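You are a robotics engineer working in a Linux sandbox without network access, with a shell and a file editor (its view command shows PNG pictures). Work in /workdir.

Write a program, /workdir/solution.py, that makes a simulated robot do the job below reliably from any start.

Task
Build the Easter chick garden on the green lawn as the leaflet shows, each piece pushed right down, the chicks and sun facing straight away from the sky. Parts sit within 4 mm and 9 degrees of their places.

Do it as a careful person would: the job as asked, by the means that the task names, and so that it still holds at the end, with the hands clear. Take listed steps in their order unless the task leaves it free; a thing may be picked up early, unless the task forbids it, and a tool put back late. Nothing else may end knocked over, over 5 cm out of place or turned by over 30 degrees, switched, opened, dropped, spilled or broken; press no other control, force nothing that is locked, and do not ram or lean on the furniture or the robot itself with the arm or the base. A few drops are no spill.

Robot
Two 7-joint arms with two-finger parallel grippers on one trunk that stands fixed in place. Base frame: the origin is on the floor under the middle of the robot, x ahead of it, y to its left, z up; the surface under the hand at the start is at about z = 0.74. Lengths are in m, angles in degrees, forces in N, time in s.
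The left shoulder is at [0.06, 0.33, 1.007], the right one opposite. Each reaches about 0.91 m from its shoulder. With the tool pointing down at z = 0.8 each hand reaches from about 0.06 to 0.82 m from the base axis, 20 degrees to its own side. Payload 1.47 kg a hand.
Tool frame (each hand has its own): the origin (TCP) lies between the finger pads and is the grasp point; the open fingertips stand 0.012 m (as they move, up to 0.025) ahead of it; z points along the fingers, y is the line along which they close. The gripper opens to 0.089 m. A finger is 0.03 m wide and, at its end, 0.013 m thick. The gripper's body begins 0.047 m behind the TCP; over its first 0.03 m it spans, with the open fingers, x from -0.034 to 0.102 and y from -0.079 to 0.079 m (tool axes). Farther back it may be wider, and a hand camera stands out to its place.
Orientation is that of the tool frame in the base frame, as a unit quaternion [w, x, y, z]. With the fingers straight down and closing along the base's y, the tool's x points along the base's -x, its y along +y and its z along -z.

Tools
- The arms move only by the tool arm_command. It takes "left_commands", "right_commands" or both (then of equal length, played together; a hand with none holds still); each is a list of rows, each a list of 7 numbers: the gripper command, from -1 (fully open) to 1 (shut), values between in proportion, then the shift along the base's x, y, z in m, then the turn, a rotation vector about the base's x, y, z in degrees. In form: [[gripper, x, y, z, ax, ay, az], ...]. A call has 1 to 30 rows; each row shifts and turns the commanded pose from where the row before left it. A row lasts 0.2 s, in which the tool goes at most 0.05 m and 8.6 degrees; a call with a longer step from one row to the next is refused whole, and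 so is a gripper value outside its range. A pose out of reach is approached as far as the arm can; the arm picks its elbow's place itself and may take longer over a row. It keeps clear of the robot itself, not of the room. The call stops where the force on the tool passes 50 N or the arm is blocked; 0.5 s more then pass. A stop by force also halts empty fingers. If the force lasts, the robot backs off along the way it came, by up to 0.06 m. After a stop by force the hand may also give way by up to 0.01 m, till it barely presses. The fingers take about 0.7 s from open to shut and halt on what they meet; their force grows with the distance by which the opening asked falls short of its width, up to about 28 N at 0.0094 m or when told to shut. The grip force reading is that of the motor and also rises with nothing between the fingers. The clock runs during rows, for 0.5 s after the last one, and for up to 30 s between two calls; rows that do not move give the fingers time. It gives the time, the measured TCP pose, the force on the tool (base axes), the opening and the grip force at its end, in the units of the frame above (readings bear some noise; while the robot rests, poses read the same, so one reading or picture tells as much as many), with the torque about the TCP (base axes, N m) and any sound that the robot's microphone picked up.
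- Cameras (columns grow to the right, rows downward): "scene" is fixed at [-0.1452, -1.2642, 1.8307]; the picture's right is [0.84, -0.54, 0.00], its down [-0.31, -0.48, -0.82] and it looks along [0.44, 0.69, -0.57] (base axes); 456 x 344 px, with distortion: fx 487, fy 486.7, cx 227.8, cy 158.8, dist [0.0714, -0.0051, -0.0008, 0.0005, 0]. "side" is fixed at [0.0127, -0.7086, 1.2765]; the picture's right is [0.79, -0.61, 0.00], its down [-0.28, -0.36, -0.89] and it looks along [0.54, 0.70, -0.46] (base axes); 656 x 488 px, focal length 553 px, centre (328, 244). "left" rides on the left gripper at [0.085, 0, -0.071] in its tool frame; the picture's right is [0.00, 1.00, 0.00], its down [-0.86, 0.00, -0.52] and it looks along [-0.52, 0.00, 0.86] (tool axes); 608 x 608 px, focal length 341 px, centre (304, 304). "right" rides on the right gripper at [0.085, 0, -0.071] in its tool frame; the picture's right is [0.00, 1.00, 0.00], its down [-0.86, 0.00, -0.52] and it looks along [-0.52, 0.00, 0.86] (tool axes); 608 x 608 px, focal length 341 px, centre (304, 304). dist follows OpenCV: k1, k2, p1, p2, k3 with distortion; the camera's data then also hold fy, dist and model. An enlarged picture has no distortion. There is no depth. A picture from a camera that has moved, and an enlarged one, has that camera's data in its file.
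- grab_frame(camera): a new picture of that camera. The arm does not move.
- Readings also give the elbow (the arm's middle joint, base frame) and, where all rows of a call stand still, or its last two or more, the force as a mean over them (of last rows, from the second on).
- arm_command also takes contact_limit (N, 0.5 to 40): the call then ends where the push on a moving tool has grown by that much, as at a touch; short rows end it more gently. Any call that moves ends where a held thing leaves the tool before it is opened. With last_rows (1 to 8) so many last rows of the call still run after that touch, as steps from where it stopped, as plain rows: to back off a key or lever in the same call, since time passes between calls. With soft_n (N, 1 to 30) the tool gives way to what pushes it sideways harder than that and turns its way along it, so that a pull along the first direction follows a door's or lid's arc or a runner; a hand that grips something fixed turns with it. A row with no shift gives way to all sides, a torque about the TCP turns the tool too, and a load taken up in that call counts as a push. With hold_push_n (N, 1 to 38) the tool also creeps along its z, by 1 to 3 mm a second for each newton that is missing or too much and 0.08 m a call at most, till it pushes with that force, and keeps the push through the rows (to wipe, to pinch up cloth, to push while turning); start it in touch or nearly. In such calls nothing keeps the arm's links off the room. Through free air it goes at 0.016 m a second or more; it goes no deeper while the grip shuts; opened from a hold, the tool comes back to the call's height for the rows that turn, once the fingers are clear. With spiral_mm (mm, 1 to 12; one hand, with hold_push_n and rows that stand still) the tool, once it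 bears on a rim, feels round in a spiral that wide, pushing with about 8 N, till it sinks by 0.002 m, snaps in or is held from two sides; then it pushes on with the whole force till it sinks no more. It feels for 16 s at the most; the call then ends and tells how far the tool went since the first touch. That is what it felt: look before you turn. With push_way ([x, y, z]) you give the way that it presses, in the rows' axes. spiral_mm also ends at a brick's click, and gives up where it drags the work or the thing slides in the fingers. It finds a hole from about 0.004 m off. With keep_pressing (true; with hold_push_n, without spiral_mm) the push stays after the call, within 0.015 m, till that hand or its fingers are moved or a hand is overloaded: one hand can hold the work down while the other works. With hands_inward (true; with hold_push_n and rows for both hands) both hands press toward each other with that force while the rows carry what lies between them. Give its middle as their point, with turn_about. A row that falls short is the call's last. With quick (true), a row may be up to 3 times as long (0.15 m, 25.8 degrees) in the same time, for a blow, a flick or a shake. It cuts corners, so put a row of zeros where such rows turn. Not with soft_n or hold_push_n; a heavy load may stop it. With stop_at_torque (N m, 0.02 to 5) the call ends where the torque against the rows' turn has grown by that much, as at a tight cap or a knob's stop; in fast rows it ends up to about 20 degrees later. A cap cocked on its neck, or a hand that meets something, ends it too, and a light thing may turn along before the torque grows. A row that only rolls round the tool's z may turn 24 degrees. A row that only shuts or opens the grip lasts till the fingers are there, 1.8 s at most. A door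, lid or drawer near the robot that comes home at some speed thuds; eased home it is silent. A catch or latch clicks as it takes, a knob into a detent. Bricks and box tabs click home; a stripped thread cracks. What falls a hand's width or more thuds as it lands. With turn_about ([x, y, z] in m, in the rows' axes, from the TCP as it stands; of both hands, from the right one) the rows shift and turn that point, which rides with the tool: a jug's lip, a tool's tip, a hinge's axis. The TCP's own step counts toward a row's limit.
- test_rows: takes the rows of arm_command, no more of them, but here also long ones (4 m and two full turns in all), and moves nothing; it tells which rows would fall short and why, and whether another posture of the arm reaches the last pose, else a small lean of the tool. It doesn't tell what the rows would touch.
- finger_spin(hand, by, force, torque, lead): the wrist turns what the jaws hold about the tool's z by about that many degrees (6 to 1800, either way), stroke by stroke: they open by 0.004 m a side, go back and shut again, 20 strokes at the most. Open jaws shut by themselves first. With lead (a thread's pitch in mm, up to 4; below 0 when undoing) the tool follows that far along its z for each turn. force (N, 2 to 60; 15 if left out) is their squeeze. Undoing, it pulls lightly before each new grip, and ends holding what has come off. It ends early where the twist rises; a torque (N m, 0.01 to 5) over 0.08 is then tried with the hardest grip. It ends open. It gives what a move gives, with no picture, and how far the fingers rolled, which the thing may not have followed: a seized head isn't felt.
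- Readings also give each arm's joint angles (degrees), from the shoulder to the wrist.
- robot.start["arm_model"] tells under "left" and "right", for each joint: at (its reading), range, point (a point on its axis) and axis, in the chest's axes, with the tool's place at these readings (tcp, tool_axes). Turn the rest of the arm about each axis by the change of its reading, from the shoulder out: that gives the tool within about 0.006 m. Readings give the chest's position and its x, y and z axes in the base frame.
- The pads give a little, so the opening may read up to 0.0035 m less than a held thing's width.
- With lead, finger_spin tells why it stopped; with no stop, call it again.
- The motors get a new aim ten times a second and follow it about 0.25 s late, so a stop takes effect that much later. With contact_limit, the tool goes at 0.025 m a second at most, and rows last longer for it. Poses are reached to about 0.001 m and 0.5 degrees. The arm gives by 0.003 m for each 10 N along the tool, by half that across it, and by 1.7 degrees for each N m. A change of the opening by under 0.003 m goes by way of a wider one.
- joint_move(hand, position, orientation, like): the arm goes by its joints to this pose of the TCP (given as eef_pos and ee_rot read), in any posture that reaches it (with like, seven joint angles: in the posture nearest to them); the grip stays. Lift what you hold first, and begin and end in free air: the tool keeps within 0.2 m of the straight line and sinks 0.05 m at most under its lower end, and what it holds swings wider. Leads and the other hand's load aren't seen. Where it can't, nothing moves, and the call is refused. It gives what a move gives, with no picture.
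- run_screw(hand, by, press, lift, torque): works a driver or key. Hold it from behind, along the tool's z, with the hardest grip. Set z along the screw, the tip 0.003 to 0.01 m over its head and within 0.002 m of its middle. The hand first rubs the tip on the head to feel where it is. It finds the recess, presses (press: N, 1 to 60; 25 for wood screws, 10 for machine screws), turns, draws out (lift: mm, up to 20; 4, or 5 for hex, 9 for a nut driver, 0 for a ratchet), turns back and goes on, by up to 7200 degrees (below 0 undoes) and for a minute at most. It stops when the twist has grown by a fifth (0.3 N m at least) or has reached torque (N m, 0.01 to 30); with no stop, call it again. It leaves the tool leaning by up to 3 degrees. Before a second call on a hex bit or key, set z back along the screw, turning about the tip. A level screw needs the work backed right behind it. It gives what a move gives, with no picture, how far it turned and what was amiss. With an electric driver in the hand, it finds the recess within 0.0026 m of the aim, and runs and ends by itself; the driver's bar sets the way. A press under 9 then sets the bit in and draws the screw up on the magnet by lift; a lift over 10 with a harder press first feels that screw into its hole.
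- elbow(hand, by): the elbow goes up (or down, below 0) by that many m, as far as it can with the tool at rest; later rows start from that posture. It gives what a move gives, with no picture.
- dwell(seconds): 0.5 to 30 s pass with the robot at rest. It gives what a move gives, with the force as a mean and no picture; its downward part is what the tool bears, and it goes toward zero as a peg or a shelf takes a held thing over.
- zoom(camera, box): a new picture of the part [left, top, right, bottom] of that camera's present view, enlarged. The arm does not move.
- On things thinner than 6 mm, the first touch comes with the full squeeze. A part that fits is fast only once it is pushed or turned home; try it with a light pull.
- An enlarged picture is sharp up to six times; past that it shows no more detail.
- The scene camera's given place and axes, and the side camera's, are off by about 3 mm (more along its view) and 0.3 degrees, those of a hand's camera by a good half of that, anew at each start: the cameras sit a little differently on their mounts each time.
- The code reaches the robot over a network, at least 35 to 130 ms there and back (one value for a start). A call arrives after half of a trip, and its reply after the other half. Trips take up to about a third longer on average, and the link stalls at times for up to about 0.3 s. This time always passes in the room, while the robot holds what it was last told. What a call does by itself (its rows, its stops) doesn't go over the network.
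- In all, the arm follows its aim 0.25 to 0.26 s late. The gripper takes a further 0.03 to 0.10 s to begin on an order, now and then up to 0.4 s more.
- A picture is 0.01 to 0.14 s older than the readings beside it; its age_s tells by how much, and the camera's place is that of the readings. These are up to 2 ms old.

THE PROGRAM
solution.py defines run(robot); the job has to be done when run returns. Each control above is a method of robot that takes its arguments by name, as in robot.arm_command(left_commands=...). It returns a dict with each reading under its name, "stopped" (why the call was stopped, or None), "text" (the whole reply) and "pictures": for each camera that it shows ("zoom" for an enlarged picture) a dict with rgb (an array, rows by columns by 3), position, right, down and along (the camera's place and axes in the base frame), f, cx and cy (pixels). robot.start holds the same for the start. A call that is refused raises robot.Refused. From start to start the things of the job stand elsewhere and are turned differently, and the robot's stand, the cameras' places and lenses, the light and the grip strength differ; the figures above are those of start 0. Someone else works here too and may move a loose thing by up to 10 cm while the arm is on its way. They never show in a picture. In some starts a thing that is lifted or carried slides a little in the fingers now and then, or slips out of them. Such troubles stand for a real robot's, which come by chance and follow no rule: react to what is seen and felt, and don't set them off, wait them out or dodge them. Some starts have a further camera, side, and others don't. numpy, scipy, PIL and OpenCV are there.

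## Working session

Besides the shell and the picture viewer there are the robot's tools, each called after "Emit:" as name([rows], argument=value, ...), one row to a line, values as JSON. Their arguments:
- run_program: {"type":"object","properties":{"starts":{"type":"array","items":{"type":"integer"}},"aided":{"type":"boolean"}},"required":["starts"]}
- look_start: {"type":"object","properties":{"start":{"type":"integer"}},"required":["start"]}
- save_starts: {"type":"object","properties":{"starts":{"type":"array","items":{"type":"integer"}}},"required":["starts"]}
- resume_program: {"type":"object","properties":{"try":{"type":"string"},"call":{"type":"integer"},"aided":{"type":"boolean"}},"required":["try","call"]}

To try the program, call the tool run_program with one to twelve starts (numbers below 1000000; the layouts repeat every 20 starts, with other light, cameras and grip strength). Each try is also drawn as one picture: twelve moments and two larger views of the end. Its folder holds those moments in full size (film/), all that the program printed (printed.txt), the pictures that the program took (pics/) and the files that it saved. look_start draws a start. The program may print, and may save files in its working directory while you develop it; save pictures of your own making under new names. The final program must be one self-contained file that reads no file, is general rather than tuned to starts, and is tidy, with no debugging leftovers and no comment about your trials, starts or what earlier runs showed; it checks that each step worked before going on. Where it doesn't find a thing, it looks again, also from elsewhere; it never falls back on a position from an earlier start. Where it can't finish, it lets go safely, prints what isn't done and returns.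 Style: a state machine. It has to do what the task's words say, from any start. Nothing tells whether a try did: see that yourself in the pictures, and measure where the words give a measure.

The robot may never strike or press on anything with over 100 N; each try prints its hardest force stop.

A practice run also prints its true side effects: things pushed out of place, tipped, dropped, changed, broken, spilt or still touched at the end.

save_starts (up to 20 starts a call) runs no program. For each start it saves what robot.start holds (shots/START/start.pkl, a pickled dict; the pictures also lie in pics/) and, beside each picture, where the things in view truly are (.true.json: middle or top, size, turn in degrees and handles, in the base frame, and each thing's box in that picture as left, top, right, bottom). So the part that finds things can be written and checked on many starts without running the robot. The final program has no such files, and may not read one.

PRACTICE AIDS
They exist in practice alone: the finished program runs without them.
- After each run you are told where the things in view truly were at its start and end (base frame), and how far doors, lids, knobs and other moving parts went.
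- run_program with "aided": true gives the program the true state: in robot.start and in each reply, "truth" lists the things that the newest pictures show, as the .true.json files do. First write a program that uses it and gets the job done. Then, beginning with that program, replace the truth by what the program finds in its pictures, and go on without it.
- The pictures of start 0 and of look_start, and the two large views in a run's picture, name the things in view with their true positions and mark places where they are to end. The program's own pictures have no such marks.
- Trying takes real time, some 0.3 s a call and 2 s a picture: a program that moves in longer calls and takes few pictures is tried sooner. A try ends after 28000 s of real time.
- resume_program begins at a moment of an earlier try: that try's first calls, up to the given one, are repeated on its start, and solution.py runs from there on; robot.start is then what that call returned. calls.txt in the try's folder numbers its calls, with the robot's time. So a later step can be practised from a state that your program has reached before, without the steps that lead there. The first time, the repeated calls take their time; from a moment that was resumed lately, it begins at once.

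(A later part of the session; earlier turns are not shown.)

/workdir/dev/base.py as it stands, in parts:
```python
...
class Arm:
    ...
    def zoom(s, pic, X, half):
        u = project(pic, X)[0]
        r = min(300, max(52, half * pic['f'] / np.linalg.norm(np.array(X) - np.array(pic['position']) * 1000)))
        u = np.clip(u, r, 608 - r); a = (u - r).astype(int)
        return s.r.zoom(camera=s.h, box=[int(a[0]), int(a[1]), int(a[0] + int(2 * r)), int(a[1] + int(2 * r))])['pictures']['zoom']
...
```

```bash
cd /workdir && cat src/p6.py
```

```text
# ---------------------------------------------------------------- planning a grasp

PITCHES = 0, 15, -15, 25, -25, 35, -35
OPEN_TO_TAKE, OPEN_TO_LEAVE = 16, 12     # added to the piece's width


def grasp_on(kind, closing, pitch):
    """The tool's pose in the frame of the piece that it holds."""
    return tool_pose((0, 0, kind.grip_height - .5), closing, pitch) @ shift(z=-14)


def equal_turns(period):
    return range(0, 360, period or 15)


def raised(pose, points, ceiling):
    """The pose, lifted if need be till the points (tool frame) are above the ceiling."""
    return shift(z=max(0, ceiling - apply(pose, points)[:, 2].min())) @ pose


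# ---------------------------------------------------------------- the job

class Place:
    """One line of the leaflet, and the piece that fills it."""

    def __init__(self, kind, position, angle):
        self.kind, self.pose = kind, shift(*position) @ turn('z', angle)
        self.piece, self.done, self.tries = None, False, 0


class Gardener:
    """The state machine. Each state is a method that returns the next state."""

    def __init__(self, robot):
        link = Link(robot)
        self.arms = Arm(link, 'left'), Arm(link, 'right')
        self.places = [Place(*line) for line in LEAFLET]
        self.pieces = []            # where each known piece was last seen
        self.place = None           # the place being filled
        self.arm = None             # the arm at work
        self.hold = None            # the held piece's pose in the tool frame
        self.ceiling = TABLE_HEIGHT + LAWN_HEIGHT + 150

    def run(self):
        state = self.survey
        while state:
            try:
                state = state()
            except Setback as setback:
                log('SETBACK', state.__name__, setback)
                state = self.recover

    # ---- helpers

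    @property
    def piece(self):
        return self.place.piece

    @property
    def others(self):
        return [piece for piece in self.pieces if piece is not self.piece]

    @property
    def helper(self):
        return self.arms[self.arm is self.arms[0]]

    def bulk(self, arm, hold=None):
        """The corners of the gripper and of what it holds, in the tool frame."""
        hold = self.hold if hold is None and arm is self.arm else hold
        load = [] if hold is None else [apply(hold, self.place.kind.solid.corners)]
        return np.vstack([hand_corners(30)] + load)

    def travel(self, arm, goal, still=1):
        """Up, across above everything, and down to the goal."""
        bulk = self.bulk(arm)
        arm.move(raised(arm.pose, bulk, self.ceiling), raised(goal, bulk, self.ceiling), goal, still=still)

    def look_from(self, arm, target, heading, elevation, distance, radius=None):
        pose = arm.viewpoint(target, heading, elevation, distance)
        self.travel(arm, raised(pose, self.bulk(arm), self.ceiling), still=3)
        return arm.look(target, radius) if radius else arm.look()

    def park(self, arm):
        self.travel(arm, tool_pose((400, 380 * arm.side, self.ceiling + 110), 60 * arm.side))

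    def take_post(self, arm):
        """Puts an arm where its camera looks level across the table, at what the other one shows it."""
        self.travel(arm, arm.viewpoint(np.array([480, 0, self.ceiling + 15]), 270 * arm.side, 0, 420))

    def cost(self, pose, gap, hold, floor, obstacles):
        """How awkward it is for the working arm to come down to a pose."""
        corners = apply(pose, hand_corners(gap))
        strain = self.arm.strain(pose) + self.arm.strain(raised(pose, self.bulk(self.arm, hold), self.ceiling))
        if strain == np.inf or corners[:, 2].min() < floor + 2:
            return np.inf
        room = clearance(pose, gap, obstacles)
        return np.inf if room < 2 else strain + max(0, 14 - room) ** 2 / 4 + max(0, corners[:, 0].max() - 780) / 5

    def obstacles(self):
        return np.vstack([piece.points for piece in self.others] + [np.zeros((0, 3))])

    def is_held(self):
        width = self.place.kind.grip_width
        return self.arm.gap > min(.5 * width, 4)

    def show(self, heading, radius, target):
        """The helper's picture of the working hand, in that hand's tool frame."""
        arm = self.arm
        pose = tool_pose((480, 30 * arm.side, self.ceiling + 70), heading)
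        self.travel(arm, raised(pose, self.bulk(arm), self.ceiling + 5), still=3)
        view = self.helper.look(apply(arm.pose, target), radius)
        view.pose = inv(arm.pose) @ shift(*-arm.watch_error) @ view.pose
        view.screens = [(hand_solid(arm.gap), np.eye(4))]
        return view

    # ---- states

    def survey(self):
        """Finds the lawn, calibrates both hand cameras on its holes and finds the pieces."""
        for arm in self.arms:
            self.park(arm)
        views = []
        for arm in self.arms:
            side, own = arm.side, []
            for y in (0, 150 * side, -150 * side):
                own.append(self.look_from(arm, np.array([530, y, TABLE_HEIGHT + LAWN_HEIGHT]), 20 * side, 70, 320))
                if (lawn := match_lawn(own[-1])) is not None:
                    break
            else:
                raise Setback('the lawn was not found')
            middle, tray = lawn[:3, 3], lawn[:3, 3] + (35, 335 * side, 10)
            for target, heading, elevation, distance in (
                    (middle, 10, 40, 320), (middle, 180, 70, 300), (middle, 270, 55, 300),
                    (tray, 180, 70, 330), (tray, 90, 55, 330), (tray, 20, 65, 330)):
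                own.append(self.look_from(arm, target, heading * side, elevation, distance))
            arm.lawn, arm.mount, misfit = calibrate(own, lawn)
            log('lawn', arm.name, arm.lawn[:3, 3], rotvec(turn('z', 90) @ arm.lawn), arm.mount[:3, 3], rotvec(arm.mount), round(misfit, 3))
            if misfit > .3:
                raise Setback('the lawn could not be measured')
            views += own
            self.park(arm)
        level = np.mean([arm.lawn[2, 3] for arm in self.arms])
        self.ceiling = level + SUN.solid.high[2] + 16
        for kind in (SKY, BODY, HEAD, SUN, NEST, EGG, WICKET, RED, PURPLE, PINK, PANEL):
            count = sum(place.kind is kind for place in self.places)
            self.pieces += search(kind, views, level - LAWN_HEIGHT + TRAY_HEIGHT, self.pieces, count)
        log('found', len(self.pieces), [(p.kind.name[:9], *p.pose[:3, 3].round().astype(int).tolist(), round(yaw_of(p.pose))) for p in self.pieces])
        return self.choose

    def choose(self):
        """Takes the next place in the leaflet's order, a piece for it and the arm on that piece's side."""
        self.place = place = next((p for p in self.places if not p.done and p.tries < 3), None)
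        if place is None:
            return self.finish
        place.tries += 1
        if place.piece is None:
            spare = [piece for piece in self.pieces
                     if piece.kind is place.kind and all(piece is not p.piece for p in self.places)]
            target = (self.arms[0].lawn @ place.pose)[:3, 3]
            place.piece = min(spare, key=lambda piece: norm(piece.pose[:3, 3] - target), default=None)
        if place.piece is None:
            place.tries = 9
            return self.choose
        arm = self.arms[int(place.piece.pose[1, 3] < self.arms[0].lawn[1, 3])]
        log('==', place.kind.name, arm.name, place.pose[:3, 3])
        if arm is not self.arm:
            self.arm = arm
            self.helper.set_opening(89)
            self.take_post(self.helper)
        return self.pick if arm.watch_error is not None else self.line_up

    def line_up(self):
        """Measures on the empty fingers how far off the helper's camera sees the working hand."""
        arm, errors = self.arm, []
        arm.watch_error = np.zeros(3)
        arm.set_opening(30)
        for heading in (45, 135):
            view = self.show(heading * arm.side, 50, (0, 0, 5))
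            pose, support = fit(hand_solid(arm.gap), np.eye(4), [view], lambda view: [], (3, 3, 3, .01, .01, .01))
            sight = unit(view.eye)
            errors.append(arm.pose[:3, :3] @ (pose[:3, 3] - sight * (sight @ pose[:3, 3])))
            log('line up', errors[-1], round(support, 2))
        arm.watch_error = np.mean(errors, axis=0)
        return self.pick

    def pick(self):
        arm, piece, kind = self.arm, self.piece, self.place.kind
        target, obstacles, options = arm.lawn @ self.place.pose, self.obstacles(), []
        for pitch in PITCHES:
            grasps = {angle: grasp_on(kind, angle, pitch) for angle in range(0, 360, 15)}
            if clearance(grasps[kind.closing[0]], 89, kind.solid.cloud) < 4:
                continue
            ends = {(angle + extra) % 360 for angle in kind.closing for extra in equal_turns(kind.period)}
            leave = {angle: self.cost(target @ grasps[angle], kind.grip_width + OPEN_TO_LEAVE, inv(grasps[angle]),
                                      arm.lawn[2, 3], obstacles) for angle in ends}
            for angle in kind.closing:
                take = self.cost(piece.pose @ grasps[angle], kind.grip_width + OPEN_TO_TAKE, inv(grasps[angle]),
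                                 piece.pose[2, 3], obstacles)
                best = min(leave[(angle + extra) % 360] for extra in equal_turns(kind.period))
                heading = arm.unwound(piece.pose @ grasps[angle], 0)
                options.append((take + best + abs(pitch) / 8 + abs(heading - 90 * arm.side) / 200, angle, pitch, take))
        cost, angle, pitch, take = min(options)
        if cost == np.inf:
            raise Setback('there is no room to grasp it')
        grasp = grasp_on(kind, angle, pitch)
        arm.set_opening(kind.grip_width + OPEN_TO_TAKE)
        self.travel(arm, raised(shift(z=60) @ piece.pose @ grasp, self.bulk(arm), self.ceiling), still=3)
        view = arm.look(apply(piece.pose, (0, 0, kind.solid.high[2] / 2)), kind.solid.high.max() + 20)
        screens = [(other.kind.solid, other.pose) for other in self.others] + [(GROUND, piece.pose)] + view.screens
        pose, support = fit(kind.solid, piece.pose, [view], lambda view: screens, (1, 1, .05, .1, .1, 1))
        log('pick', angle, pitch, 'cost', round(cost, 1), round(take, 1), 'seen', (inv(piece.pose) @ pose)[:3, 3], round(yaw_of(inv(piece.pose) @ pose), 1), round(support, 2))
        goal = piece.pose @ grasp
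        above = kind.solid.high[2] - kind.grip_height + 20
        arm.move(shift(z=above) @ goal)
        arm.settle(shift(z=above) @ goal, (0, 0, 14), (1.5, 1, 3))
        if arm.feel(goal, step=5, limit=6):
            log('touched on the way down', (inv(goal) @ arm.pose)[:3, 3])
        arm.settle(goal, (0, 0, 14), (1, .6, 1))
        arm.grip(0)
        arm.send([np.zeros(6)])
        if not self.is_held():
            raise Setback('the fingers closed on nothing')
        self.hold = inv(arm.pose) @ piece.pose
        log('gap', arm.gap, 'force', arm.reading('ft_force'))
        arm.move(shift(z=kind.depth + 6) @ arm.pose, step=4, still=0)
        return self.inspect

    def inspect(self):
        """Measures, from two sides with the helper's camera, how the piece sits in the fingers."""
        arm, kind, solid = self.arm, self.place.kind, self.place.kind.solid

        def bother(heading):
            front = tool_pose((0, 0, 0), heading)[:3, :3] @ self.hold[:3, :3] @ (0, -1, 0)
            return abs(heading - arm.heading) + (400 * front[1] * arm.side if kind.period == 360 else 0)

        middle = min(np.array([90, 180, 270]) * arm.side, key=bother)
        headings = sorted((middle - 45, middle + 45), key=lambda heading: abs(heading - arm.heading))
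        centre = apply(self.hold, (solid.low + solid.high) / 2)
        views = [self.show(heading, norm(solid.high - solid.low) / 2 + 20, centre) for heading in headings]
        if not self.is_held():
            raise Setback('the piece has left the fingers')
        guess = self.hold.copy()
        if kind.flat:
            guess[:3, :3] = spin(np.cross(guess[:3, 1], (0, np.sign(guess[1, 1]), 0)) * 180 / np.pi)[:3, :3] @ guess[:3, :3]
            guess[1, 3] = 0
        attitudes = [shift(z=14) @ turn('y', angle) @ shift(z=-14) @ guess
                     for angle in span(45, min(4, 250 / norm(solid.high)))]
        offsets = grid(span(18, 1.5), [0], span(18, 1.5))
        votes, which = best_vote(solid, views, attitudes, offsets)
        voted = shift(*offsets[votes.argmax()]) @ attitudes[which[votes.argmax()]]
        freedom = (5, .02, 5, .02, 10, .02) if kind.flat else (5, 5, 5, 10, 10, 10 if kind.period else .1)
        hold, support = max((fit(solid, start, views, lambda view: view.screens, freedom) for start in (guess, voted)),
                            key=lambda result: result[1])
        change = inv(self.hold) @ hold
        log('held', change[:3, 3], rotvec(change), round(support, 2), 'gap', arm.gap)
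        save(kind, hold, views)
        if support < SURE:
            raise Setback('the piece was not recognised in the fingers')
        self.hold = hold
        return self.insert

    def insert(self):
        arm, kind, obstacles = self.arm, self.place.kind, self.obstacles()
        targets = [arm.lawn @ self.place.pose @ turn('z', angle) for angle in equal_turns(kind.period)]
        costs = [self.cost(target @ inv(self.hold), kind.grip_width + OPEN_TO_LEAVE, self.hold, arm.lawn[2, 3], obstacles)
                 + abs(arm.unwound(target @ inv(self.hold), arm.heading) - arm.heading) / 200 for target in targets]
        if min(costs) == np.inf:
            raise Setback('there is no room to put it in as it is held')
        target = targets[np.argmin(costs)]
        log('insert cost', round(min(costs), 1), 'heading', round(yaw_of(target @ inv(self.hold) @ DOWN)))
        if not self.seat(target):
            self.place.tries += 1
            if self.place.tries < 4:
                return self.inspect
            raise Setback('it would not go in')
        self.piece.pose = target
        return self.release

    def seat(self, target):
        """Brings the held piece to its hole or slot and pushes it right down; tells whether it got there."""
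        arm, kind, hold = self.arm, self.place.kind, self.hold
        half = kind.solid.high[0] if kind.flat else 0
        tip = np.array([half, 0, -kind.depth])
        slant = max(3, np.degrees(np.arctan(3.5 / half))) if kind.flat else 0

        def at(depth, along=0, across=0, slant=0):
            """The tool's pose that has the peg's tip, or the tab's leading corner, this deep."""
            return target @ shift(half + along, across, -depth) @ turn('y', slant) @ shift(*-tip) @ inv(hold)

        def position():
            return apply(inv(target) @ arm.pose @ hold, tip) - (half, 0, 0)

        if kind.flat:
            aims = [(-2.5, across) for across in (0, .5, -.5, 0, 1, -1, 1.6, -1.6)]
        else:
            aims = [(0, 0), (0, 0), (1.6, 0), (-1.6, 0), (0, 1.6), (0, -1.6)]
        self.travel(arm, at(-22, *aims[0], slant))
        for aim in aims:
            if arm.feel(at(-3.5, *aim, slant), step=4, limit=5) and position()[2] > 5:
                log('touched early', position())
                return False
            arm.settle(at(-3.5, *aim, slant), apply(hold, tip), (.8, .3, 1.5) if kind.flat else (.6, .6, 1.5))
            before = position()
            touched = arm.feel(shift(z=-5.5 - before[2]) @ arm.pose, step=1, limit=3)
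            log('  probe', aim, before, '->', position(), touched, arm.reading('ft_force'))
            if position()[2] < -2.2:
                break
        else:
            return False
        if kind.flat:
            across = position()[1]
            touched = arm.feel(at(5, 1.2, across, slant), at(9, 1.2, across), at(12, 0, across), step=1, limit=12)
            log('  level', position(), touched, arm.reading('ft_force'))
        for limit in (8, 12):
            touched = arm.feel(shift(z=-kind.depth - 4.5 - position()[2]) @ arm.pose, step=1.2, limit=limit)
            seat = (inv(target) @ arm.pose @ hold)[:3, 3]
            log('  push', seat, touched, arm.reading('ft_force'))
            if seat[2] < 2:
                return seat[2] > -4
        arm.move(shift(z=kind.depth + 6) @ arm.pose, step=4)
        return False

    def release(self):
        arm, kind = self.arm, self.place.kind
        arm.grip(kind.grip_width + OPEN_TO_LEAVE)
        self.hold = None
        arm.move(shift(z=kind.solid.high[2] - kind.grip_height + 20) @ arm.pose, step=10, still=0)
        return self.check

    def check(self):
        arm, kind, piece = self.arm, self.place.kind, self.piece
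        self.travel(arm, raised(shift(z=30) @ arm.pose, self.bulk(arm), self.ceiling), still=3)
        view = arm.look(apply(piece.pose, (0, 0, kind.solid.high[2] / 2)), kind.solid.high.max() + 20)
        screens = [(other.kind.solid, other.pose) for other in self.others] + [(GROUND, piece.pose)] + view.screens
        pose, support = fit(kind.solid, piece.pose, [view], lambda view: screens, (1, 1, .05, .1, .1, 10))
        log('check', (inv(piece.pose) @ pose)[:3, 3], round(yaw_of(inv(piece.pose) @ pose), 1), round(support, 2))
        save(kind, pose, [view])
        self.place.done = True
        return self.choose

    def recover(self):
        if self.place is None:
            return None
        arm = self.arm
        log('gap', arm.gap, 'at', arm.pose[:3, 3])
        self.place.tries = 9
        try:
            self.pieces.remove(self.piece)
            if self.hold is not None and self.is_held():
                self.travel(arm, shift(z=kind.depth + 3) @ self.piece.pose @ inv(self.hold)) if (kind := self.place.kind) else 0
                arm.feel(shift(z=-20) @ arm.pose, step=1.2, limit=5)
            self.hold = None
            arm.grip(self.place.kind.grip_width + OPEN_TO_LEAVE)
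            self.travel(arm, raised(arm.pose, self.bulk(arm), self.ceiling))
            arm.look()
        except Setback as setback:
            log('again', setback)
        return self.choose

    def finish(self):
        self.place = None
        for arm in self.arms:
            arm.set_opening(89)
            self.park(arm)
        arm = self.arms[0]
        for heading, elevation in ((10, 40), (60, 55), (10, 75)):
            self.look_from(arm, arm.lawn[:3, 3] + (0, 0, 20), heading, elevation, 330, 190)
        self.park(arm)
        for place in self.places:
            if not place.done:
                print('Not done:', place.kind.name)
        return None


def run(robot):
    Gardener(robot).run()
```

Emit:
run_program(starts=[26,27])

```text
start 26: the program ran to its end; ended at 1168 s after 559 calls; force stops 0; side effects: none; picture: runs/012_start26/film.png
truly, at the start (base frame, m): sky backdrop middle [0.58, 0.367, 0.822], turned 0.0 degrees; foam sun middle [0.71, 0.215, 0.825], turned -90.0 degrees; picket panel middle [0.655, 0.321, 0.787], turned 0.0 degrees; picket panel middle [0.505, 0.321, 0.787], turned 0.0 degrees; picket panel middle [0.655, 0.276, 0.787], turned 0.0 degrees; picket panel middle [0.505, 0.276, 0.787], turned 0.0 degrees; card wicket middle [0.639, 0.215, 0.787], turned -90.0 degrees; raffia nest middle [0.55, 0.212, 0.772], turned -90.0 degrees; striped egg middle [0.46, 0.212, 0.783], turned -90.0 degrees; foam tulip middle [0.456, -0.405, 0.787], turned -90.0 degrees; foam tulip middle [0.58, -0.405, 0.787], turned -90.0 degrees; foam tulip middle [0.704, -0.405, 0.787], turned -90.0 degrees; foam tulip middle [0.518, -0.405, 0.787], turned -90.0 degrees; foam tulip middle [0.642, -0.405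, 0.787], turned -90.0 degrees; chick body middle [0.471, -0.261, 0.783], turned -70.0 degrees; chick head middle [0.466, -0.337, 0.776], turned -120.0 degrees
truly, at the end (base frame, m): sky backdrop middle [0.643, -0.024, 0.835], turned -90.0 degrees; foam sun middle [0.614, -0.133, 0.838], turned -90.0 degrees; picket panel middle [0.654, 0.319, 0.787], turned 0.0 degrees; picket panel middle [0.448, -0.113, 0.8], turned -90.0 degrees; picket panel middle [0.54, 0.123, 0.8], turned -180.0 degrees; picket panel middle [0.447, 0.062, 0.8], turned 90.0 degrees; card wicket middle [0.639, 0.202, 0.793], turned -90.0 degrees; raffia nest middle [0.55, 0.212, 0.772], turned -97.0 degrees; striped egg middle [0.595, -0.021, 0.796], turned 35.0 degrees; foam tulip middle [0.485, -0.137, 0.8], turned -44.0 degrees; foam tulip middle [0.606, 0.037, 0.8], turned -166.0 degrees; foam tulip middle [0.605, -0.079, 0.8], turned 179.0 degrees; foam tulip middle [0.484, 0.087, 0.8], turned -138.0 degrees; foam tulip middle [0.604, 0.085, 0.8], turned 15.0 degrees; chick body middle [0.541, -0.097, 0.796], turned -89.0 degrees; chick head middle [0.535, -0.096, 0.833], turned -90.0 degrees
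Not done: nest
Not done: wicket
Not done: fence panel
end 1168.2 setbacks ['there is no room to put it in as it is held', 'it would not go in', 'the left arm fell short [ 535. -174.  862.] [-3. -1.  8.] [-']

start 27: the program ran to its end; ended at 1058 s after 484 calls; force stops 0; side effects: none; picture: runs/012_start27/film.png
truly, at the start (base frame, m): sky backdrop middle [0.58, 0.367, 0.822], turned 0.0 degrees; foam sun middle [0.71, 0.215, 0.825], turned -90.0 degrees; picket panel middle [0.655, 0.321, 0.787], turned 0.0 degrees; picket panel middle [0.505, 0.321, 0.787], turned 0.0 degrees; picket panel middle [0.655, 0.276, 0.787], turned 0.0 degrees; picket panel middle [0.505, 0.276, 0.787], turned 0.0 degrees; card wicket middle [0.639, 0.215, 0.787], turned -90.0 degrees; raffia nest middle [0.55, 0.212, 0.772], turned -90.0 degrees; striped egg middle [0.46, 0.212, 0.783], turned -90.0 degrees; foam tulip middle [0.456, -0.405, 0.787], turned -90.0 degrees; foam tulip middle [0.58, -0.405, 0.787], turned -90.0 degrees; foam tulip middle [0.704, -0.405, 0.787], turned -90.0 degrees; foam tulip middle [0.518, -0.405, 0.787], turned -90.0 degrees; foam tulip middle [0.642, -0.405, 0.787], turned -90.0 degrees; chick body middle [0.471, -0.261, 0.783], turned -70.0 degrees; chick head middle [0.466, -0.337, 0.776], turned -120.0 degrees
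truly, at the end (base frame, m): sky backdrop middle [0.647, -0.025, 0.835], turned -90.0 degrees; foam sun middle [0.613, -0.132, 0.838], turned -90.0 degrees; picket panel middle [0.54, -0.173, 0.8], turned 0.0 degrees; picket panel middle [0.447, -0.113, 0.8], turned 90.0 degrees; picket panel middle [0.54, 0.123, 0.8], turned 180.0 degrees; picket panel middle [0.448, 0.064, 0.8], turned -90.0 degrees; card wicket middle [0.446, -0.025, 0.8], turned 90.0 degrees; raffia nest middle [0.595, -0.021, 0.785], turned -134.0 degrees; striped egg middle [0.595, -0.02, 0.81], turned -86.0 degrees; foam tulip middle [0.485, -0.138, 0.8], turned -135.0 degrees; foam tulip middle [0.607, 0.037, 0.8], turned 179.0 degrees; foam tulip middle [0.605, -0.079, 0.8], turned 179.0 degrees; foam tulip middle [0.485, 0.088, 0.8], turned -138.0 degrees; foam tulip middle [0.605, 0.087, 0.8], turned 17.0 degrees; chick body middle [0.541, -0.096, 0.796], turned -89.0 degrees; chick head middle [0.535, -0.096, 0.833], turned -90.0 degrees
end 1058.1 setbacks []
```

```bash
cd /workdir && cat runs/012_start26/log.txt | cut -c1-220; ls runs/012_start26 | head -80
```

```text
    36 lawn left [545.  -25.  779.9] [-0.1 -0.   0. ] [-1.5 -1.7  3.6] [ 0. -0. -0.] 0.05
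    69 lawn right [544.3 -24.7 781.1] [-0.1  0.   0. ] [ 0.5  1.3 -2.2] [-0.2 -0.1  0. ] 0.06
    73 found 20 [('sky', 580, 367, 767, 0), ('chick bod', 669, -262, 769, -80), ('chick bod', 570, -261, 768, -123), ('chick bod', 470, -262, 768, -70), ('chick hea', 570, -340, 768, -76), ('chick hea', 669, -340, 768, -
    73 == nest left [-4. 50.  0.]
   114 line up [-0.1 -0.1  1.1] 0.8
   119 line up [-0.1 -0.1  1.1] 0.8
   124 pick 90 -15 cost 1.9 0.0 seen [-0.3 -1.   0. ] 0.0 0.44
   131 gap 51.6 force [0.4, -0.4, 0.8]
   141 held [-0.  -0.4  0.7] [ 1.2 -1.5  0. ] 0.53 gap 51.6
   141 SETBACK insert there is no room to put it in as it is held
   141 gap 51.6 at [480.5  29.8 996.7]
   152 == egg left [-4.  50.  13.5]
   156 pick 90 -15 cost 1.9 0.0 seen [-0.  -0.1  0. ] 0.0 0.77
   164 gap 29.8 force [0.3, -1.2, -0.2]
   174 held [ 0.   0.2 -0.1] [ 1.9 -1.3  0. ] 0.77 gap 29.8
   174 insert cost 0.0 heading 135
   182   probe (0, 0) [0.2 0.4 3.3] -> [-0.   0.4 -5.6] False [0.1, 0.3, 0.4]
   185   push [ 0.   0.5 -4. ] False [-0.9, 0.2, 0.2]
   192 held [ 0.3  0.3 -0.1] [-1.2  1.5  0. ] 0.78 gap 29.8
   192 insert cost 0.1 heading -150
   200   probe (0, 0) [-0.5 -0.   3.4] -> [-1.4  0.4 -5.4] False [0.5, 0.4, 0.6]
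   203   push [-0.6  0.8 -3.8] False [0.1, -0.1, 0.4]
   208 check [-0.1  0.2 -0. ] -1.1 0.34
   208 == sun left [108.  68.   0.]
   213 pick 0 -35 cost 18.6 10.6 seen [-0.6  0.  -0. ] -0.4 0.84
   221 gap 8.2 force [0.4, 0.2, 0.0]
   232 held [-0.4  0.1  1. ] [0.1 0.1 0.5] 0.9 gap 8.2
   232 insert cost 3.9 heading 90
   242   probe (0, 0) [0.5 0.4 4. ] -> [ 0.5  0.2 -5.2] False [-0.8, 1.0, -0.1]
   246   push [-0.3 -0.5  0.9] False [-2.5, 1.4, 6.9]
   251 check [-0.8 -0.  -0. ] 0.0 0.76
   251 == sky left [ 0. 98.  0.]
   256 pick 180 -35 cost 5.7 0.0 seen [0.  0.4 0. ] -0.0 0.83
   263 gap 5.5 force [-0.2, -2.5, 0.5]
   274 held [ 0.4 -1.3  1.8] [-0.2  0.1 -0. ] 0.94 gap 4.7
   274 insert cost 1.0 heading 90
   284   probe (-2.5, 0) [-2.2  0.2  3.5] -> [-1.2 -0.1 -6.2] False [0.0, 0.3, -0.9]
   289   level [  0.4   0.6 -10.2] False [0.3, 0.2, -0.5]
   291   push [-0.4 -0.3  1.5] True [1.3, -0.6, 0.6]
   296 check [ 0.  -0.1 -0. ] 0.1 0.83
   296 == red tulip right [-112.   60.    0.]
   313 line up [ 0.3 -0.1 -0.6] 0.79
   317 line up [-0.1 -0.  -0.3] 0.8
   324 pick 270 15 cost 2.3 0.0 seen [ 0.3 -0.7  0. ] 0.0 0.78
   330 gap 22.2 force [0.4, 0.3, 0.3]
   341 held [0.9 0.6 1.1] [-0.2 -0.9 -0. ] 0.88 gap 22.2
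   341 insert cost 1.8 heading 15
   354   probe (0, 0) [ 0.4 -0.1  3.6] -> [ 0.3 -0.3 -5.4] False [0.9, -0.4, -0.4]
   357   push [ 0.4 -0.3 -0.2] True [1.3, -0.6, 1.5]
   362 check [-2.3  0.9 -0. ] -0.7 0.5
   362 == purple tulip right [-62.  62.   0.]
   370 pick 270 -15 cost 8.6 0.0 seen [ 0.3 -0.1  0. ] -0.0 0.74
   376 gap 22.5 force [1.0, -0.1, 0.5]
   387 held [0.8 0.9 0.6] [ 0.2 -0.2 -0. ] 0.89 gap 22.5
   387 insert cost 7.9 heading 180
   401   probe (0, 0) [0.7 0.2 3.4] -> [ 0.8  0.6 -4.4] False [1.2, 1.0, 1.0]
   405   push [ 0.2  0.7 -2.1] False [0.4, 1.1, 4.1]
   410 check [ 0.1  0.4 -0. ] -2.1 0.41
   410 == pink tulip right [55. 60.  0.]
   417 pick 240 -35 cost 27.8 0.0 seen [0.1 0.2 0. ] -0.0 0.72
   424 gap 22.5 force [-0.2, -0.9, 0.1]
   435 held [0.3 1.2 1. ] [0.2 0.1 0. ] 0.89 gap 22.5
   435 insert cost 23.6 heading 150
   449   probe (0, 0) [0.2 0.1 3.4] -> [-0.   0.7 -5. ] False [0.3, 0.2, -0.3]
   452   push [-0.3  0.6 -0.4] False [-1.8, -1.8, 6.2]
   458 check [-0.  -0.2  0. ] 0.1 0.45
   458 == purple tulip right [-112.  -60.    0.]
   465 pick 270 0 cost 0.0 0.0 seen [ 0.3  0.3 -0. ] 0.0 0.7
   472 gap 22.1 force [0.0, -0.5, -0.3]
   482 held [ 0.8  0.1 -0.7] [-0.1 -1.  -0. ] 0.9 gap 22.1
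   482 insert cost 0.0 heading -135
   491   probe (0, 0) [ 0.3 -0.4  3. ] -> [ 0.3  0.5 -5.4] False [-0.2, 0.4, 0.2]
   494   push [ 0.2  0.7 -0.4] True [0.0, -0.3, 0.9]
   499 check [-1.2 -0.7  0. ] -1.1 0.62
   499 == red tulip right [112. -60.   0.]
   506 pick 270 0 cost 0.0 0.0 seen [-0.1 -0.3  0. ] 0.0 0.73
   513 gap 22.2 force [0.4, -0.4, -0.9]
   524 held [0.4 1.  1.9] [ 0.4 -0.  -0. ] 0.89 gap 22.2
   524 insert cost 0.0 heading -45
   532   probe (0, 0) [-0.3  0.3  3. ] -> [-0.  -0.8 -4.2] False [0.7, -0.8, 0.2]
   535   push [ 0.8 -0.4 -0.5] True [0.3, 0.1, 0.8]
   540 check [-0.   0.8 -0. ] -0.6 0.59
   540 == chick body right [-72.  -5.   0.]
   543 pick 90 0 cost 0.3 0.0 seen [0.8 0.5 0. ] -1.6 0.68
   551 gap 46.5 force [-0.5, -0.1, 2.3]
   561 held [-0.   0.5  0.2] [ 0.4 -1.6 -0.8] 0.9 gap 46.5
   561 insert cost 0.7 heading 1
   572   probe (0, 0) [-0.2 -0.2  4. ] -> [-0.2  0.6 -1.7] True [0.0, -0.6, 0.9]
   577   probe (0, 0) [-0.1  0.   3.5] -> [ 0.7 -0.4 -6.2] False [1.1, 0.1, -0.3]
   579   push [0.3 0.3 0.3] False [-1.2, -2.1, 6.4]
   585 check [-0.   0.1  0. ] 0.8 0.82
   585 == chick body right [72. -5.  0.]
   592 pick 270 -25 cost 3.5 0.0 seen [ 0.1 -0.5  0. ] -0.3 0.84
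   600 gap 46.0 force [0.2, 0.1, 0.5]
   611 held [-0.1  0.  -0.3] [ 0.4  0.1 -0.5] 0.85 gap 46.0
   611 insert cost 0.7 heading -179
   622   probe (0, 0) [-0.4  0.2  2.5] -> [-0.4  0.6 -6. ] False [1.3, -0.9, -0.2]
   625   push [-0.5  0.4 -0.1] True [0.1, -0.6, 1.0]
   630 check [-0.3 -0.6  0. ] 0.2 0.79
   630 == chick body right [  0. -40.   0.]
   633 pick 270 0 cost 0.4 0.0 seen [0.2 0.  0. ] 0.0 0.77
   642 gap 45.9 force [-0.3, 0.7, -0.3]
   652 held [ 0.1  0.4 -1. ] [-0.5 -0.5  2.7] 0.9 gap 45.9
   652 insert cost 0.7 heading 177
   665   probe (0, 0) [-0.1 -0.1  3.6] -> [-0.1  0.2 -5.1] False [-0.4, 0.3, -0.1]
   668   push [-0.1  0.8 -0.4] True [0.0, -0.1, 1.1]
   673 check [ 0.1 -0.4  0. ] -2.8 0.73
   673 == chick head right [-72.   -5.   44.3]
   678 pick 285 0 cost 0.3 0.0 seen [-0.1  0.   0. ] 0.1 0.78
   685 gap 30.0 force [-0.2, -0.1, 0.1]
   696 held [0.2 0.  0.5] [ 0.8  0.2 -0.1] 0.88 gap 30.0
   696 insert cost 0.9 heading -165
   707   probe (0, 0) [0.2 0.3 3.2] -> [-0.5  0.  -5.1] False [0.1, 0.2, 0.5]
   710   push [-1.1  0.7 -0.9] False [-1.2, -0.5, 4.9]
   715 check [-0.3 -0.1  0. ] 0.5 0.55
   715 == chick head right [72.  -5.  44.3]
   721 pick 75 0 cost 0.2 0.0 seen [ 0.1 -0.1  0. ] 0.0 0.79
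   728 gap 30.1 force [-0.1, -0.2, -0.7]
   738 held [-0.1 -0.  -1.1] [0.9 0.  0.4] 0.88 gap 30.1
   738 insert cost 0.6 heading -15
   748   probe (0, 0) [-0.5 -0.3  4.1] -> [-0.7 -1.3 -6.2] False [-0.3, -0.1, -0.8]
   750   push [-1.1 -0.  -0.7] False [0.7, -1.5, 6.7]
   756 check [-0.7 -0.6 -0. ] -0.5 0.54
   756 == chick head right [  0.  -40.   44.3]
   760 pick 75 0 cost 0.1 0.0 seen [-0.5 -0.1  0. ] 0.3 0.79
   768 gap 30.5 force [-1.2, 0.4, 0.1]
   778 held [-0.7  0.2  0.1] [2.8 2.9 0.9] 0.88 gap 30.5
   778 insert cost 0.7 heading -16
   789   probe (0, 0) [0.3 0.1 3. ] -> [-0.1 -0.  -3.4] False [-0.2, -0.3, 0.5]
   792   push [-0.6  0.4  0.8] True [-1.0, -0.8, 0.9]
   797 check [ 0.  -0.4  0. ] -0.9 0.55
   797 == wicket left [  0. -98.   0.]
   815 pick 0 -25 cost 11.6 0.0 seen [-0.4  0.3 -0. ] -0.7 0.71
   822 gap 3.0 force [0.3, 1.2, -0.1]
   833 held [-2.4 -0.4 -2.6] [0.1 2.5 0. ] 0.88 gap 3.0
   833 insert cost 5.1 heading -90
   850   probe (-2.5, 0) [-2.5 -0.1  2.6] -> [-3.2 -0.4 -5.3] False [-0.4, -0.7, 0.4]
   856   level [ -1.5   0.  -12.2] False [0.0, -0.9, -0.6]
   858   push [-1.5  0.5  3.4] True [-0.2, 0.0, 0.5]
   860   push [-1.   0.7  3. ] True [-0.6, 0.0, 1.8]
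   870 held [ 0.9 -0.  -2.5] [-0.  -1.2 -0. ] 0.87 gap 3.4
   870 insert cost 2.0 heading -90
   882   probe (-2.5, 0) [-2.6 -0.1  3.1] -> [-3.   0.3 -5.8] False [0.4, 0.4, 0.7]
   888   level [-1.4  1.  -9.8] False [-0.3, 1.6, 5.4]
   890   push [-0.5  0.9  6.4] True [-0.1, 1.9, 1.0]
   892   push [-0.3  1.   6.3] True [0.0, 0.1, 0.2]
   903 held [ 0.7  0.  -5.5] [ 0.  -0.1  0. ] 0.81 gap 3.1
   903 insert cost 2.0 heading -90
   912   probe (-2.5, 0) [-2.   0.1  4. ] -> [-2.2 -0.3  3.3] True [0.3, 1.0, 0.1]
   916   probe (-2.5, 0.5) [-2.4  0.6  3.8] -> [-2.1  1.1  3.9] True [-0.1, 0.5, 0.2]
   921   probe (-2.5, -0.5) [-3.2 -0.6  3.7] -> [-2.4 -0.4 -5.8] False [-0.1, 0.0, 0.4]
   927   level [  0.   -0.5 -11.7] False [0.6, 3.4, 1.5]
   929   push [0.6 0.2 4.4] True [0.9, 0.3, 1.0]
   931   push [-0.3  0.7  4.1] True [0.8, 0.3, 0.2]
   933 SETBACK insert it would not go in
   933 gap 3.0 at [446.7 -30.  875.3]
   946 == fence panel left [-88. -98.   0.]
   951 pick 180 0 cost 1.1 0.0 seen [ 0.1 -0.6 -0. ] -0.6 0.56
   957 gap 3.0 force [0.1, -0.2, -0.7]
   967 held [-0.1 -0.2 -6. ] [-0.2  0.2  0. ] 0.71 gap 3.0
   967 insert cost 0.7 heading -90
   977   probe (-2.5, 0) [-2.2 -0.2  2.6] -> [-2.2  0.1 -5.9] False [-0.8, 0.5, 0.3]
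   981   level [ -0.4   0.3 -10.6] False [1.4, 0.3, 0.0]
   983   push [-0.7 -0.3 -0.5] True [0.8, -0.4, 1.1]
   988 check [-0.   0.7  0. ] 0.4 0.63
   988 == fence panel left [ 88. -98.   0.]
   993 pick 180 0 cost 1.8 0.0 seen [ 0.3 -0.9 -0. ] -0.6 0.64
  1000 gap 2.7 force [0.5, 0.0, -0.7]
  1011 held [ 0.2 -0.1  0.3] [-0.   0.2  0.1] 0.72 gap 2.7
  1011 insert cost 1.1 heading 90
  1022   probe (-2.5, 0) [-1.7 -0.1  3.2] -> [-1.8 -0.6 -6.1] False [0.2, 0.1, 0.0]
  1026   level [  0.3  -0.4 -11.3] False [0.3, -0.2, 0.7]
  1028   push [ 0.2 -0.3 -0.4] True [0.4, 0.4, 0.5]
  1033 check [-0.3 -0.2 -0. ] 0.1 0.56
  1033 == fence panel left [-148.   -5.    0.]
  1038 pick 180 0 cost 0.5 0.0 seen [ 0.5 -0.9 -0. ] -0.8 0.64
  1046 gap 2.8 force [0.1, -0.1, -0.2]
  1056 held [ 0.3 -0.1 -0.1] [-0.1  0.  -0.2] 0.73 gap 2.8
  1056 insert cost 1.1 heading 0
  1071   probe (-2.5, 0) [-3.2  0.3  3.9] -> [-3.9  0.4 -5.1] False [-0.7, -0.9, -0.5]
  1075   level [  1.4   0.1 -12.6] False [0.3, 0.7, 0.5]
  1077   push [ 0.3  0.6 -0.1] True [0.5, 0.8, 0.0]
  1082 check [-0.   0.2  0. ] 0.0 0.52
  1082 == fence panel left [148.  -5.   0.]
  1090 pick 180 -25 cost 3.6 0.0 seen [-0.3 -1.9  0. ] -1.7 0.46
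  1097 gap 2.6 force [-0.4, 0.0, 0.3]
  1108 held [-0.  -0.7 -0.1] [0.  0.4 0. ] 0.7 gap 2.6
  1108 insert cost 0.2 heading -180
  1120   probe (-2.5, 0) [-3.1 -0.4  3.8] -> [-3.3 -0.3 -2.5] True [0.1, 0.5, 0.8]
  1125   level [  0.7  -0.1 -11.3] False [-0.3, -0.8, 0.4]
  1127   push [ 0.8 -0.3  4.1] True [-0.3, 0.6, 0.3]
  1129   push [ 1.  -0.9  3.8] False [-1.1, 3.8, 11.7]
  1132 SETBACK insert the left arm fell short [ 535. -174.  862.] [-3. -1.  8.] [-0.  0. -0.] [31.4, 43.8, 28.0, 82.7, -52.2, 51.6, 81.7]
  1132 gap 2.6 at [ 535.5 -173.1  853.4]
calls.txt
film
film.png
fit_0140.8_nest.jpg
fit_0174.1_egg.jpg
fit_0192.1_egg.jpg
fit_0207.6_egg.jpg
fit_0231.8_sun.jpg
fit_0250.6_sun.jpg
fit_0273.9_sky.jpg
fit_0295.8_sky.jpg
fit_0340.9_redtulip.jpg
fit_0361.8_redtulip.jpg
fit_0387.2_purpletulip.jpg
fit_0409.9_purpletulip.jpg
fit_0435.3_pinktulip.jpg
fit_0457.8_pinktulip.jpg
fit_0482.5_purpletulip.jpg
fit_0499.1_purpletulip.jpg
fit_0524.0_redtulip.jpg
fit_0539.7_redtulip.jpg
fit_0561.0_chickbody.jpg
fit_0585.1_chickbody.jpg
fit_0611.1_chickbody.jpg
fit_0629.9_chickbody.jpg
fit_0652.3_chickbody.jpg
fit_0673.0_chickbody.jpg
fit_0695.6_chickhead.jpg
fit_0714.8_chickhead.jpg
fit_0738.2_chickhead.jpg
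fit_0755.5_chickhead.jpg
fit_0778.5_chickhead.jpg
fit_0797.1_chickhead.jpg
fit_0832.6_wicket.jpg
fit_0870.4_wicket.jpg
fit_0902.8_wicket.jpg
fit_0967.4_fencepanel.jpg
fit_0988.0_fencepanel.jpg
fit_1010.8_fencepanel.jpg
fit_1033.4_fencepanel.jpg
fit_1055.8_fencepanel.jpg
fit_1082.1_fencepanel.jpg
fit_1107.6_fencepanel.jpg
log.txt
pics
printed.txt
solution.py
```

View /workdir/runs/012_start27/film.png

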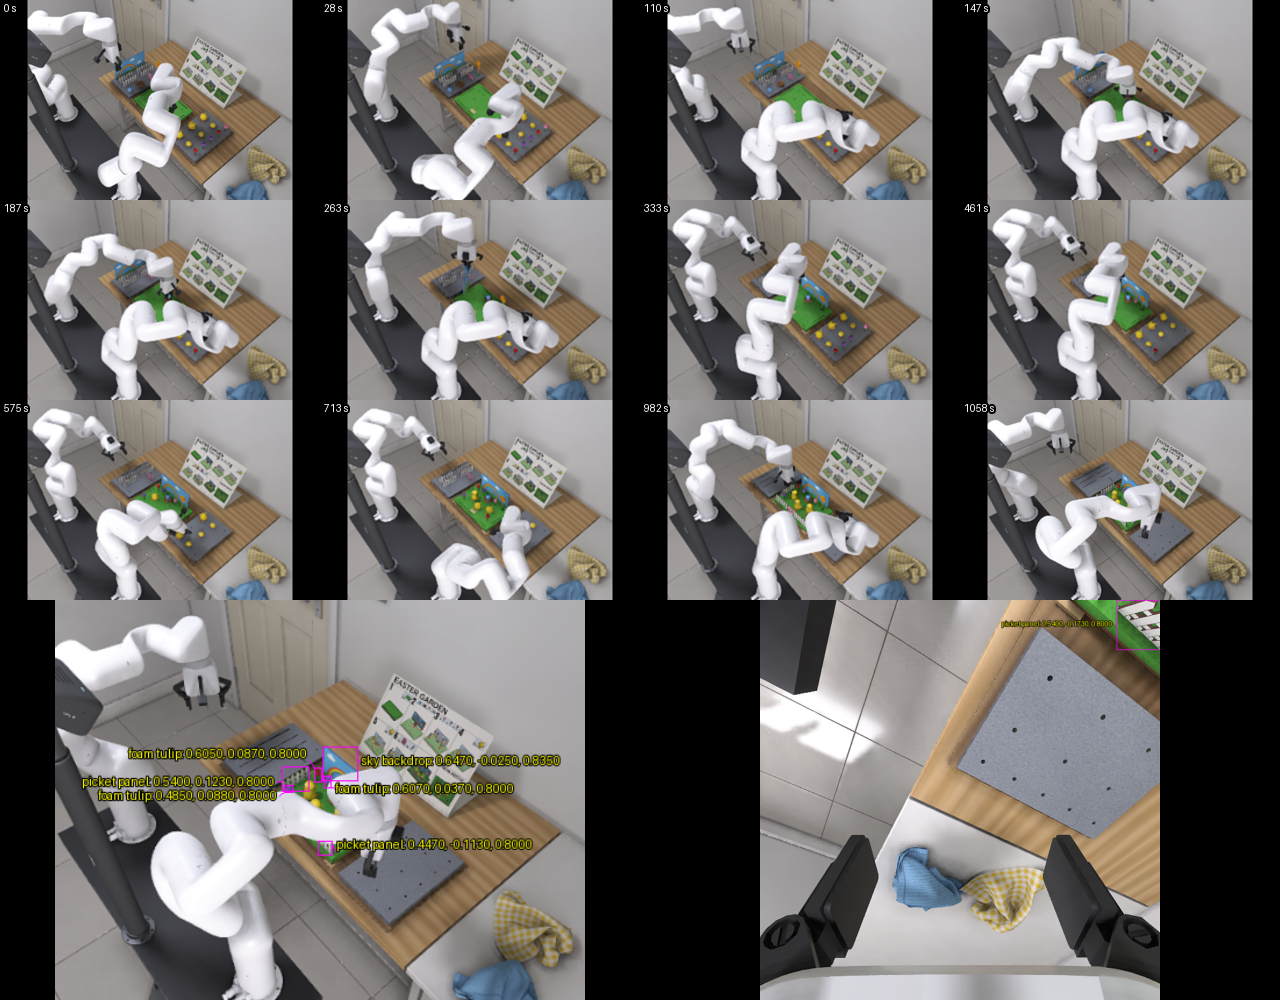

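```bash
cd /workdir && ls runs/012_start27/pics | tail -8; grep -v "^ *[0-9]* \(pick\|gap\|insert\)" runs/012_start27/log.txt | cut -c1-120 | awk 'NR<=25 || NR>95'; python - <<'E'
import glob,cv2,numpy as np
f=sorted(glob.glob('/workdir/runs/012_start27/pics/*zoom.png'))[-3:]
cv2.imwrite('/workdir/v/a.png',np.hstack([cv2.imread(x)[::-1,::-1] for x in f]))
E
```

```text
522_zoom.json
522_zoom.png
528_zoom.json
528_zoom.png
530_zoom.json
530_zoom.png
532_zoom.json
532_zoom.png
    36 lawn left [545.6 -25.  780.5] [ 0.   0.1 -0. ] [-1.   1.4 -0.6] [0.  0.1 0.1] 0.03
    70 lawn right [545.  -24.4 782.2] [ 0.1  0.  -0. ] [-0.5  1.7 -0.8] [-0.   0.   0.1] 0.05
    73 found 20 [('sky', 581, 368, 768, 0), ('chick bod', 670, -261, 770, -80), ('chick bod', 570, -261, 769, -125), ('c
    73 == nest left [-4. 50.  0.]
   116 line up [-0.2 -0.2  1.4] 0.8
   120 line up [-0.4 -0.2  1.5] 0.79
   142 held [-0.5 -1.  -0.2] [1.  1.4 0. ] 0.48 gap 50.8
   152   probe (0, 0) [ 0.4 -0.6  4.6] -> [-0.1 -0.2 -5. ] True [-1.0, 0.7, 0.3]
   155   push [-0.4 -0.7  1.2] True [0.8, -1.0, 1.0]
   160 check [-0.  -0.9 -0. ] -0.1 0.71
   160 == egg left [-4.  50.  13.5]
   181 held [-0.5  0.2 -1.2] [ 1.1  2.9 -0. ] 0.78 gap 29.6
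   192   probe (0, 0) [ 0.  -0.1  4.4] -> [-0.5  0.2 -6.1] False [0.2, 0.4, -0.1]
   194   push [-0.  -0.5  0.8] True [-0.3, -0.4, 2.0]
   199 check [0.1 0.4 0. ] 2.2 0.78
   199 == sun left [108.  68.   0.]
   221 held [-0.  -0.7  0.6] [-0.1  0.2  0.3] 0.9 gap 8.2
   231   probe (0, 0) [0.1 0.2 3.4] -> [-0.5 -0.3 -6. ] False [0.5, -0.3, -1.0]
   234   push [-0.4 -0.1  0.7] False [-1.5, 1.9, 5.0]
   239 check [-0.1  0.7 -0. ] 0.1 0.75
   239 == sky left [ 0. 98.  0.]
   263 held [-0.9 -1.3  0.9] [-0.4 -0.   0. ] 0.94 gap 4.9
   275   probe (-2.5, 0) [-3.1  0.2  4.1] -> [-2.8 -0.1 -6.6] False [0.3, -0.2, -0.2]
   280   level [  0.2  -0.4 -10.7] False [-0.3, -0.8, -0.1]
   282   push [-0.1 -0.1  0.5] False [-2.1, 0.5, 6.7]
   887   push [ 0.  -0.5 -0.2] True [0.4, -1.1, 0.7]
   892 check [-0.5 -0.4  0. ] 1.2 0.51
   892 == fence panel left [ 88. -98.   0.]
   914 held [-1.2 -0.1  0.5] [0.  0.7 0. ] 0.76 gap 2.9
   925   probe (-2.5, 0) [-3.2 -0.   3.8] -> [-3.4  0.3 -5.7] False [-0.6, 0.5, -0.1]
   929   level [  1.5   0.2 -11.4] False [0.1, -1.6, 0.3]
   932   push [0.6 0.3 0.6] True [-0.6, 0.7, 0.2]
   937 check [ 0.1 -0.  -0. ] -0.0 0.6
   937 == fence panel left [-148.   -5.    0.]
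   959 held [-0.5 -0.6  0.3] [-0.1  0.2  0.1] 0.75 gap 3.0
   972   probe (-2.5, 0) [-3.1 -0.1  4.5] -> [-3.2  0.  -5.7] False [-0.1, 0.8, -0.3]
   977   level [  0.7   0.1 -10.9] False [-0.5, 0.1, 0.5]
   979   push [ 0.6  0.  -0.2] True [-0.5, 0.1, 0.3]
   984 check [-0.6  0.3  0. ] -0.0 0.51
   984 == fence panel left [148.  -5.   0.]
  1010 held [-0.6  0.1 -2.6] [-0.2 -0.   0. ] 0.72 gap 2.9
  1019   probe (-2.5, 0) [-2.  -0.3  3.3] -> [-2.1  0.  -5.9] False [-0.6, 0.3, 0.4]
  1023   level [ -0.7   0.1 -12.2] False [-0.4, -1.0, 0.4]
  1025   push [ 0.1 -0.3  0. ] False [-2.3, 1.4, 6.4]
  1030 check [ 0.1 -0.8 -0. ] -0.1 0.51
```

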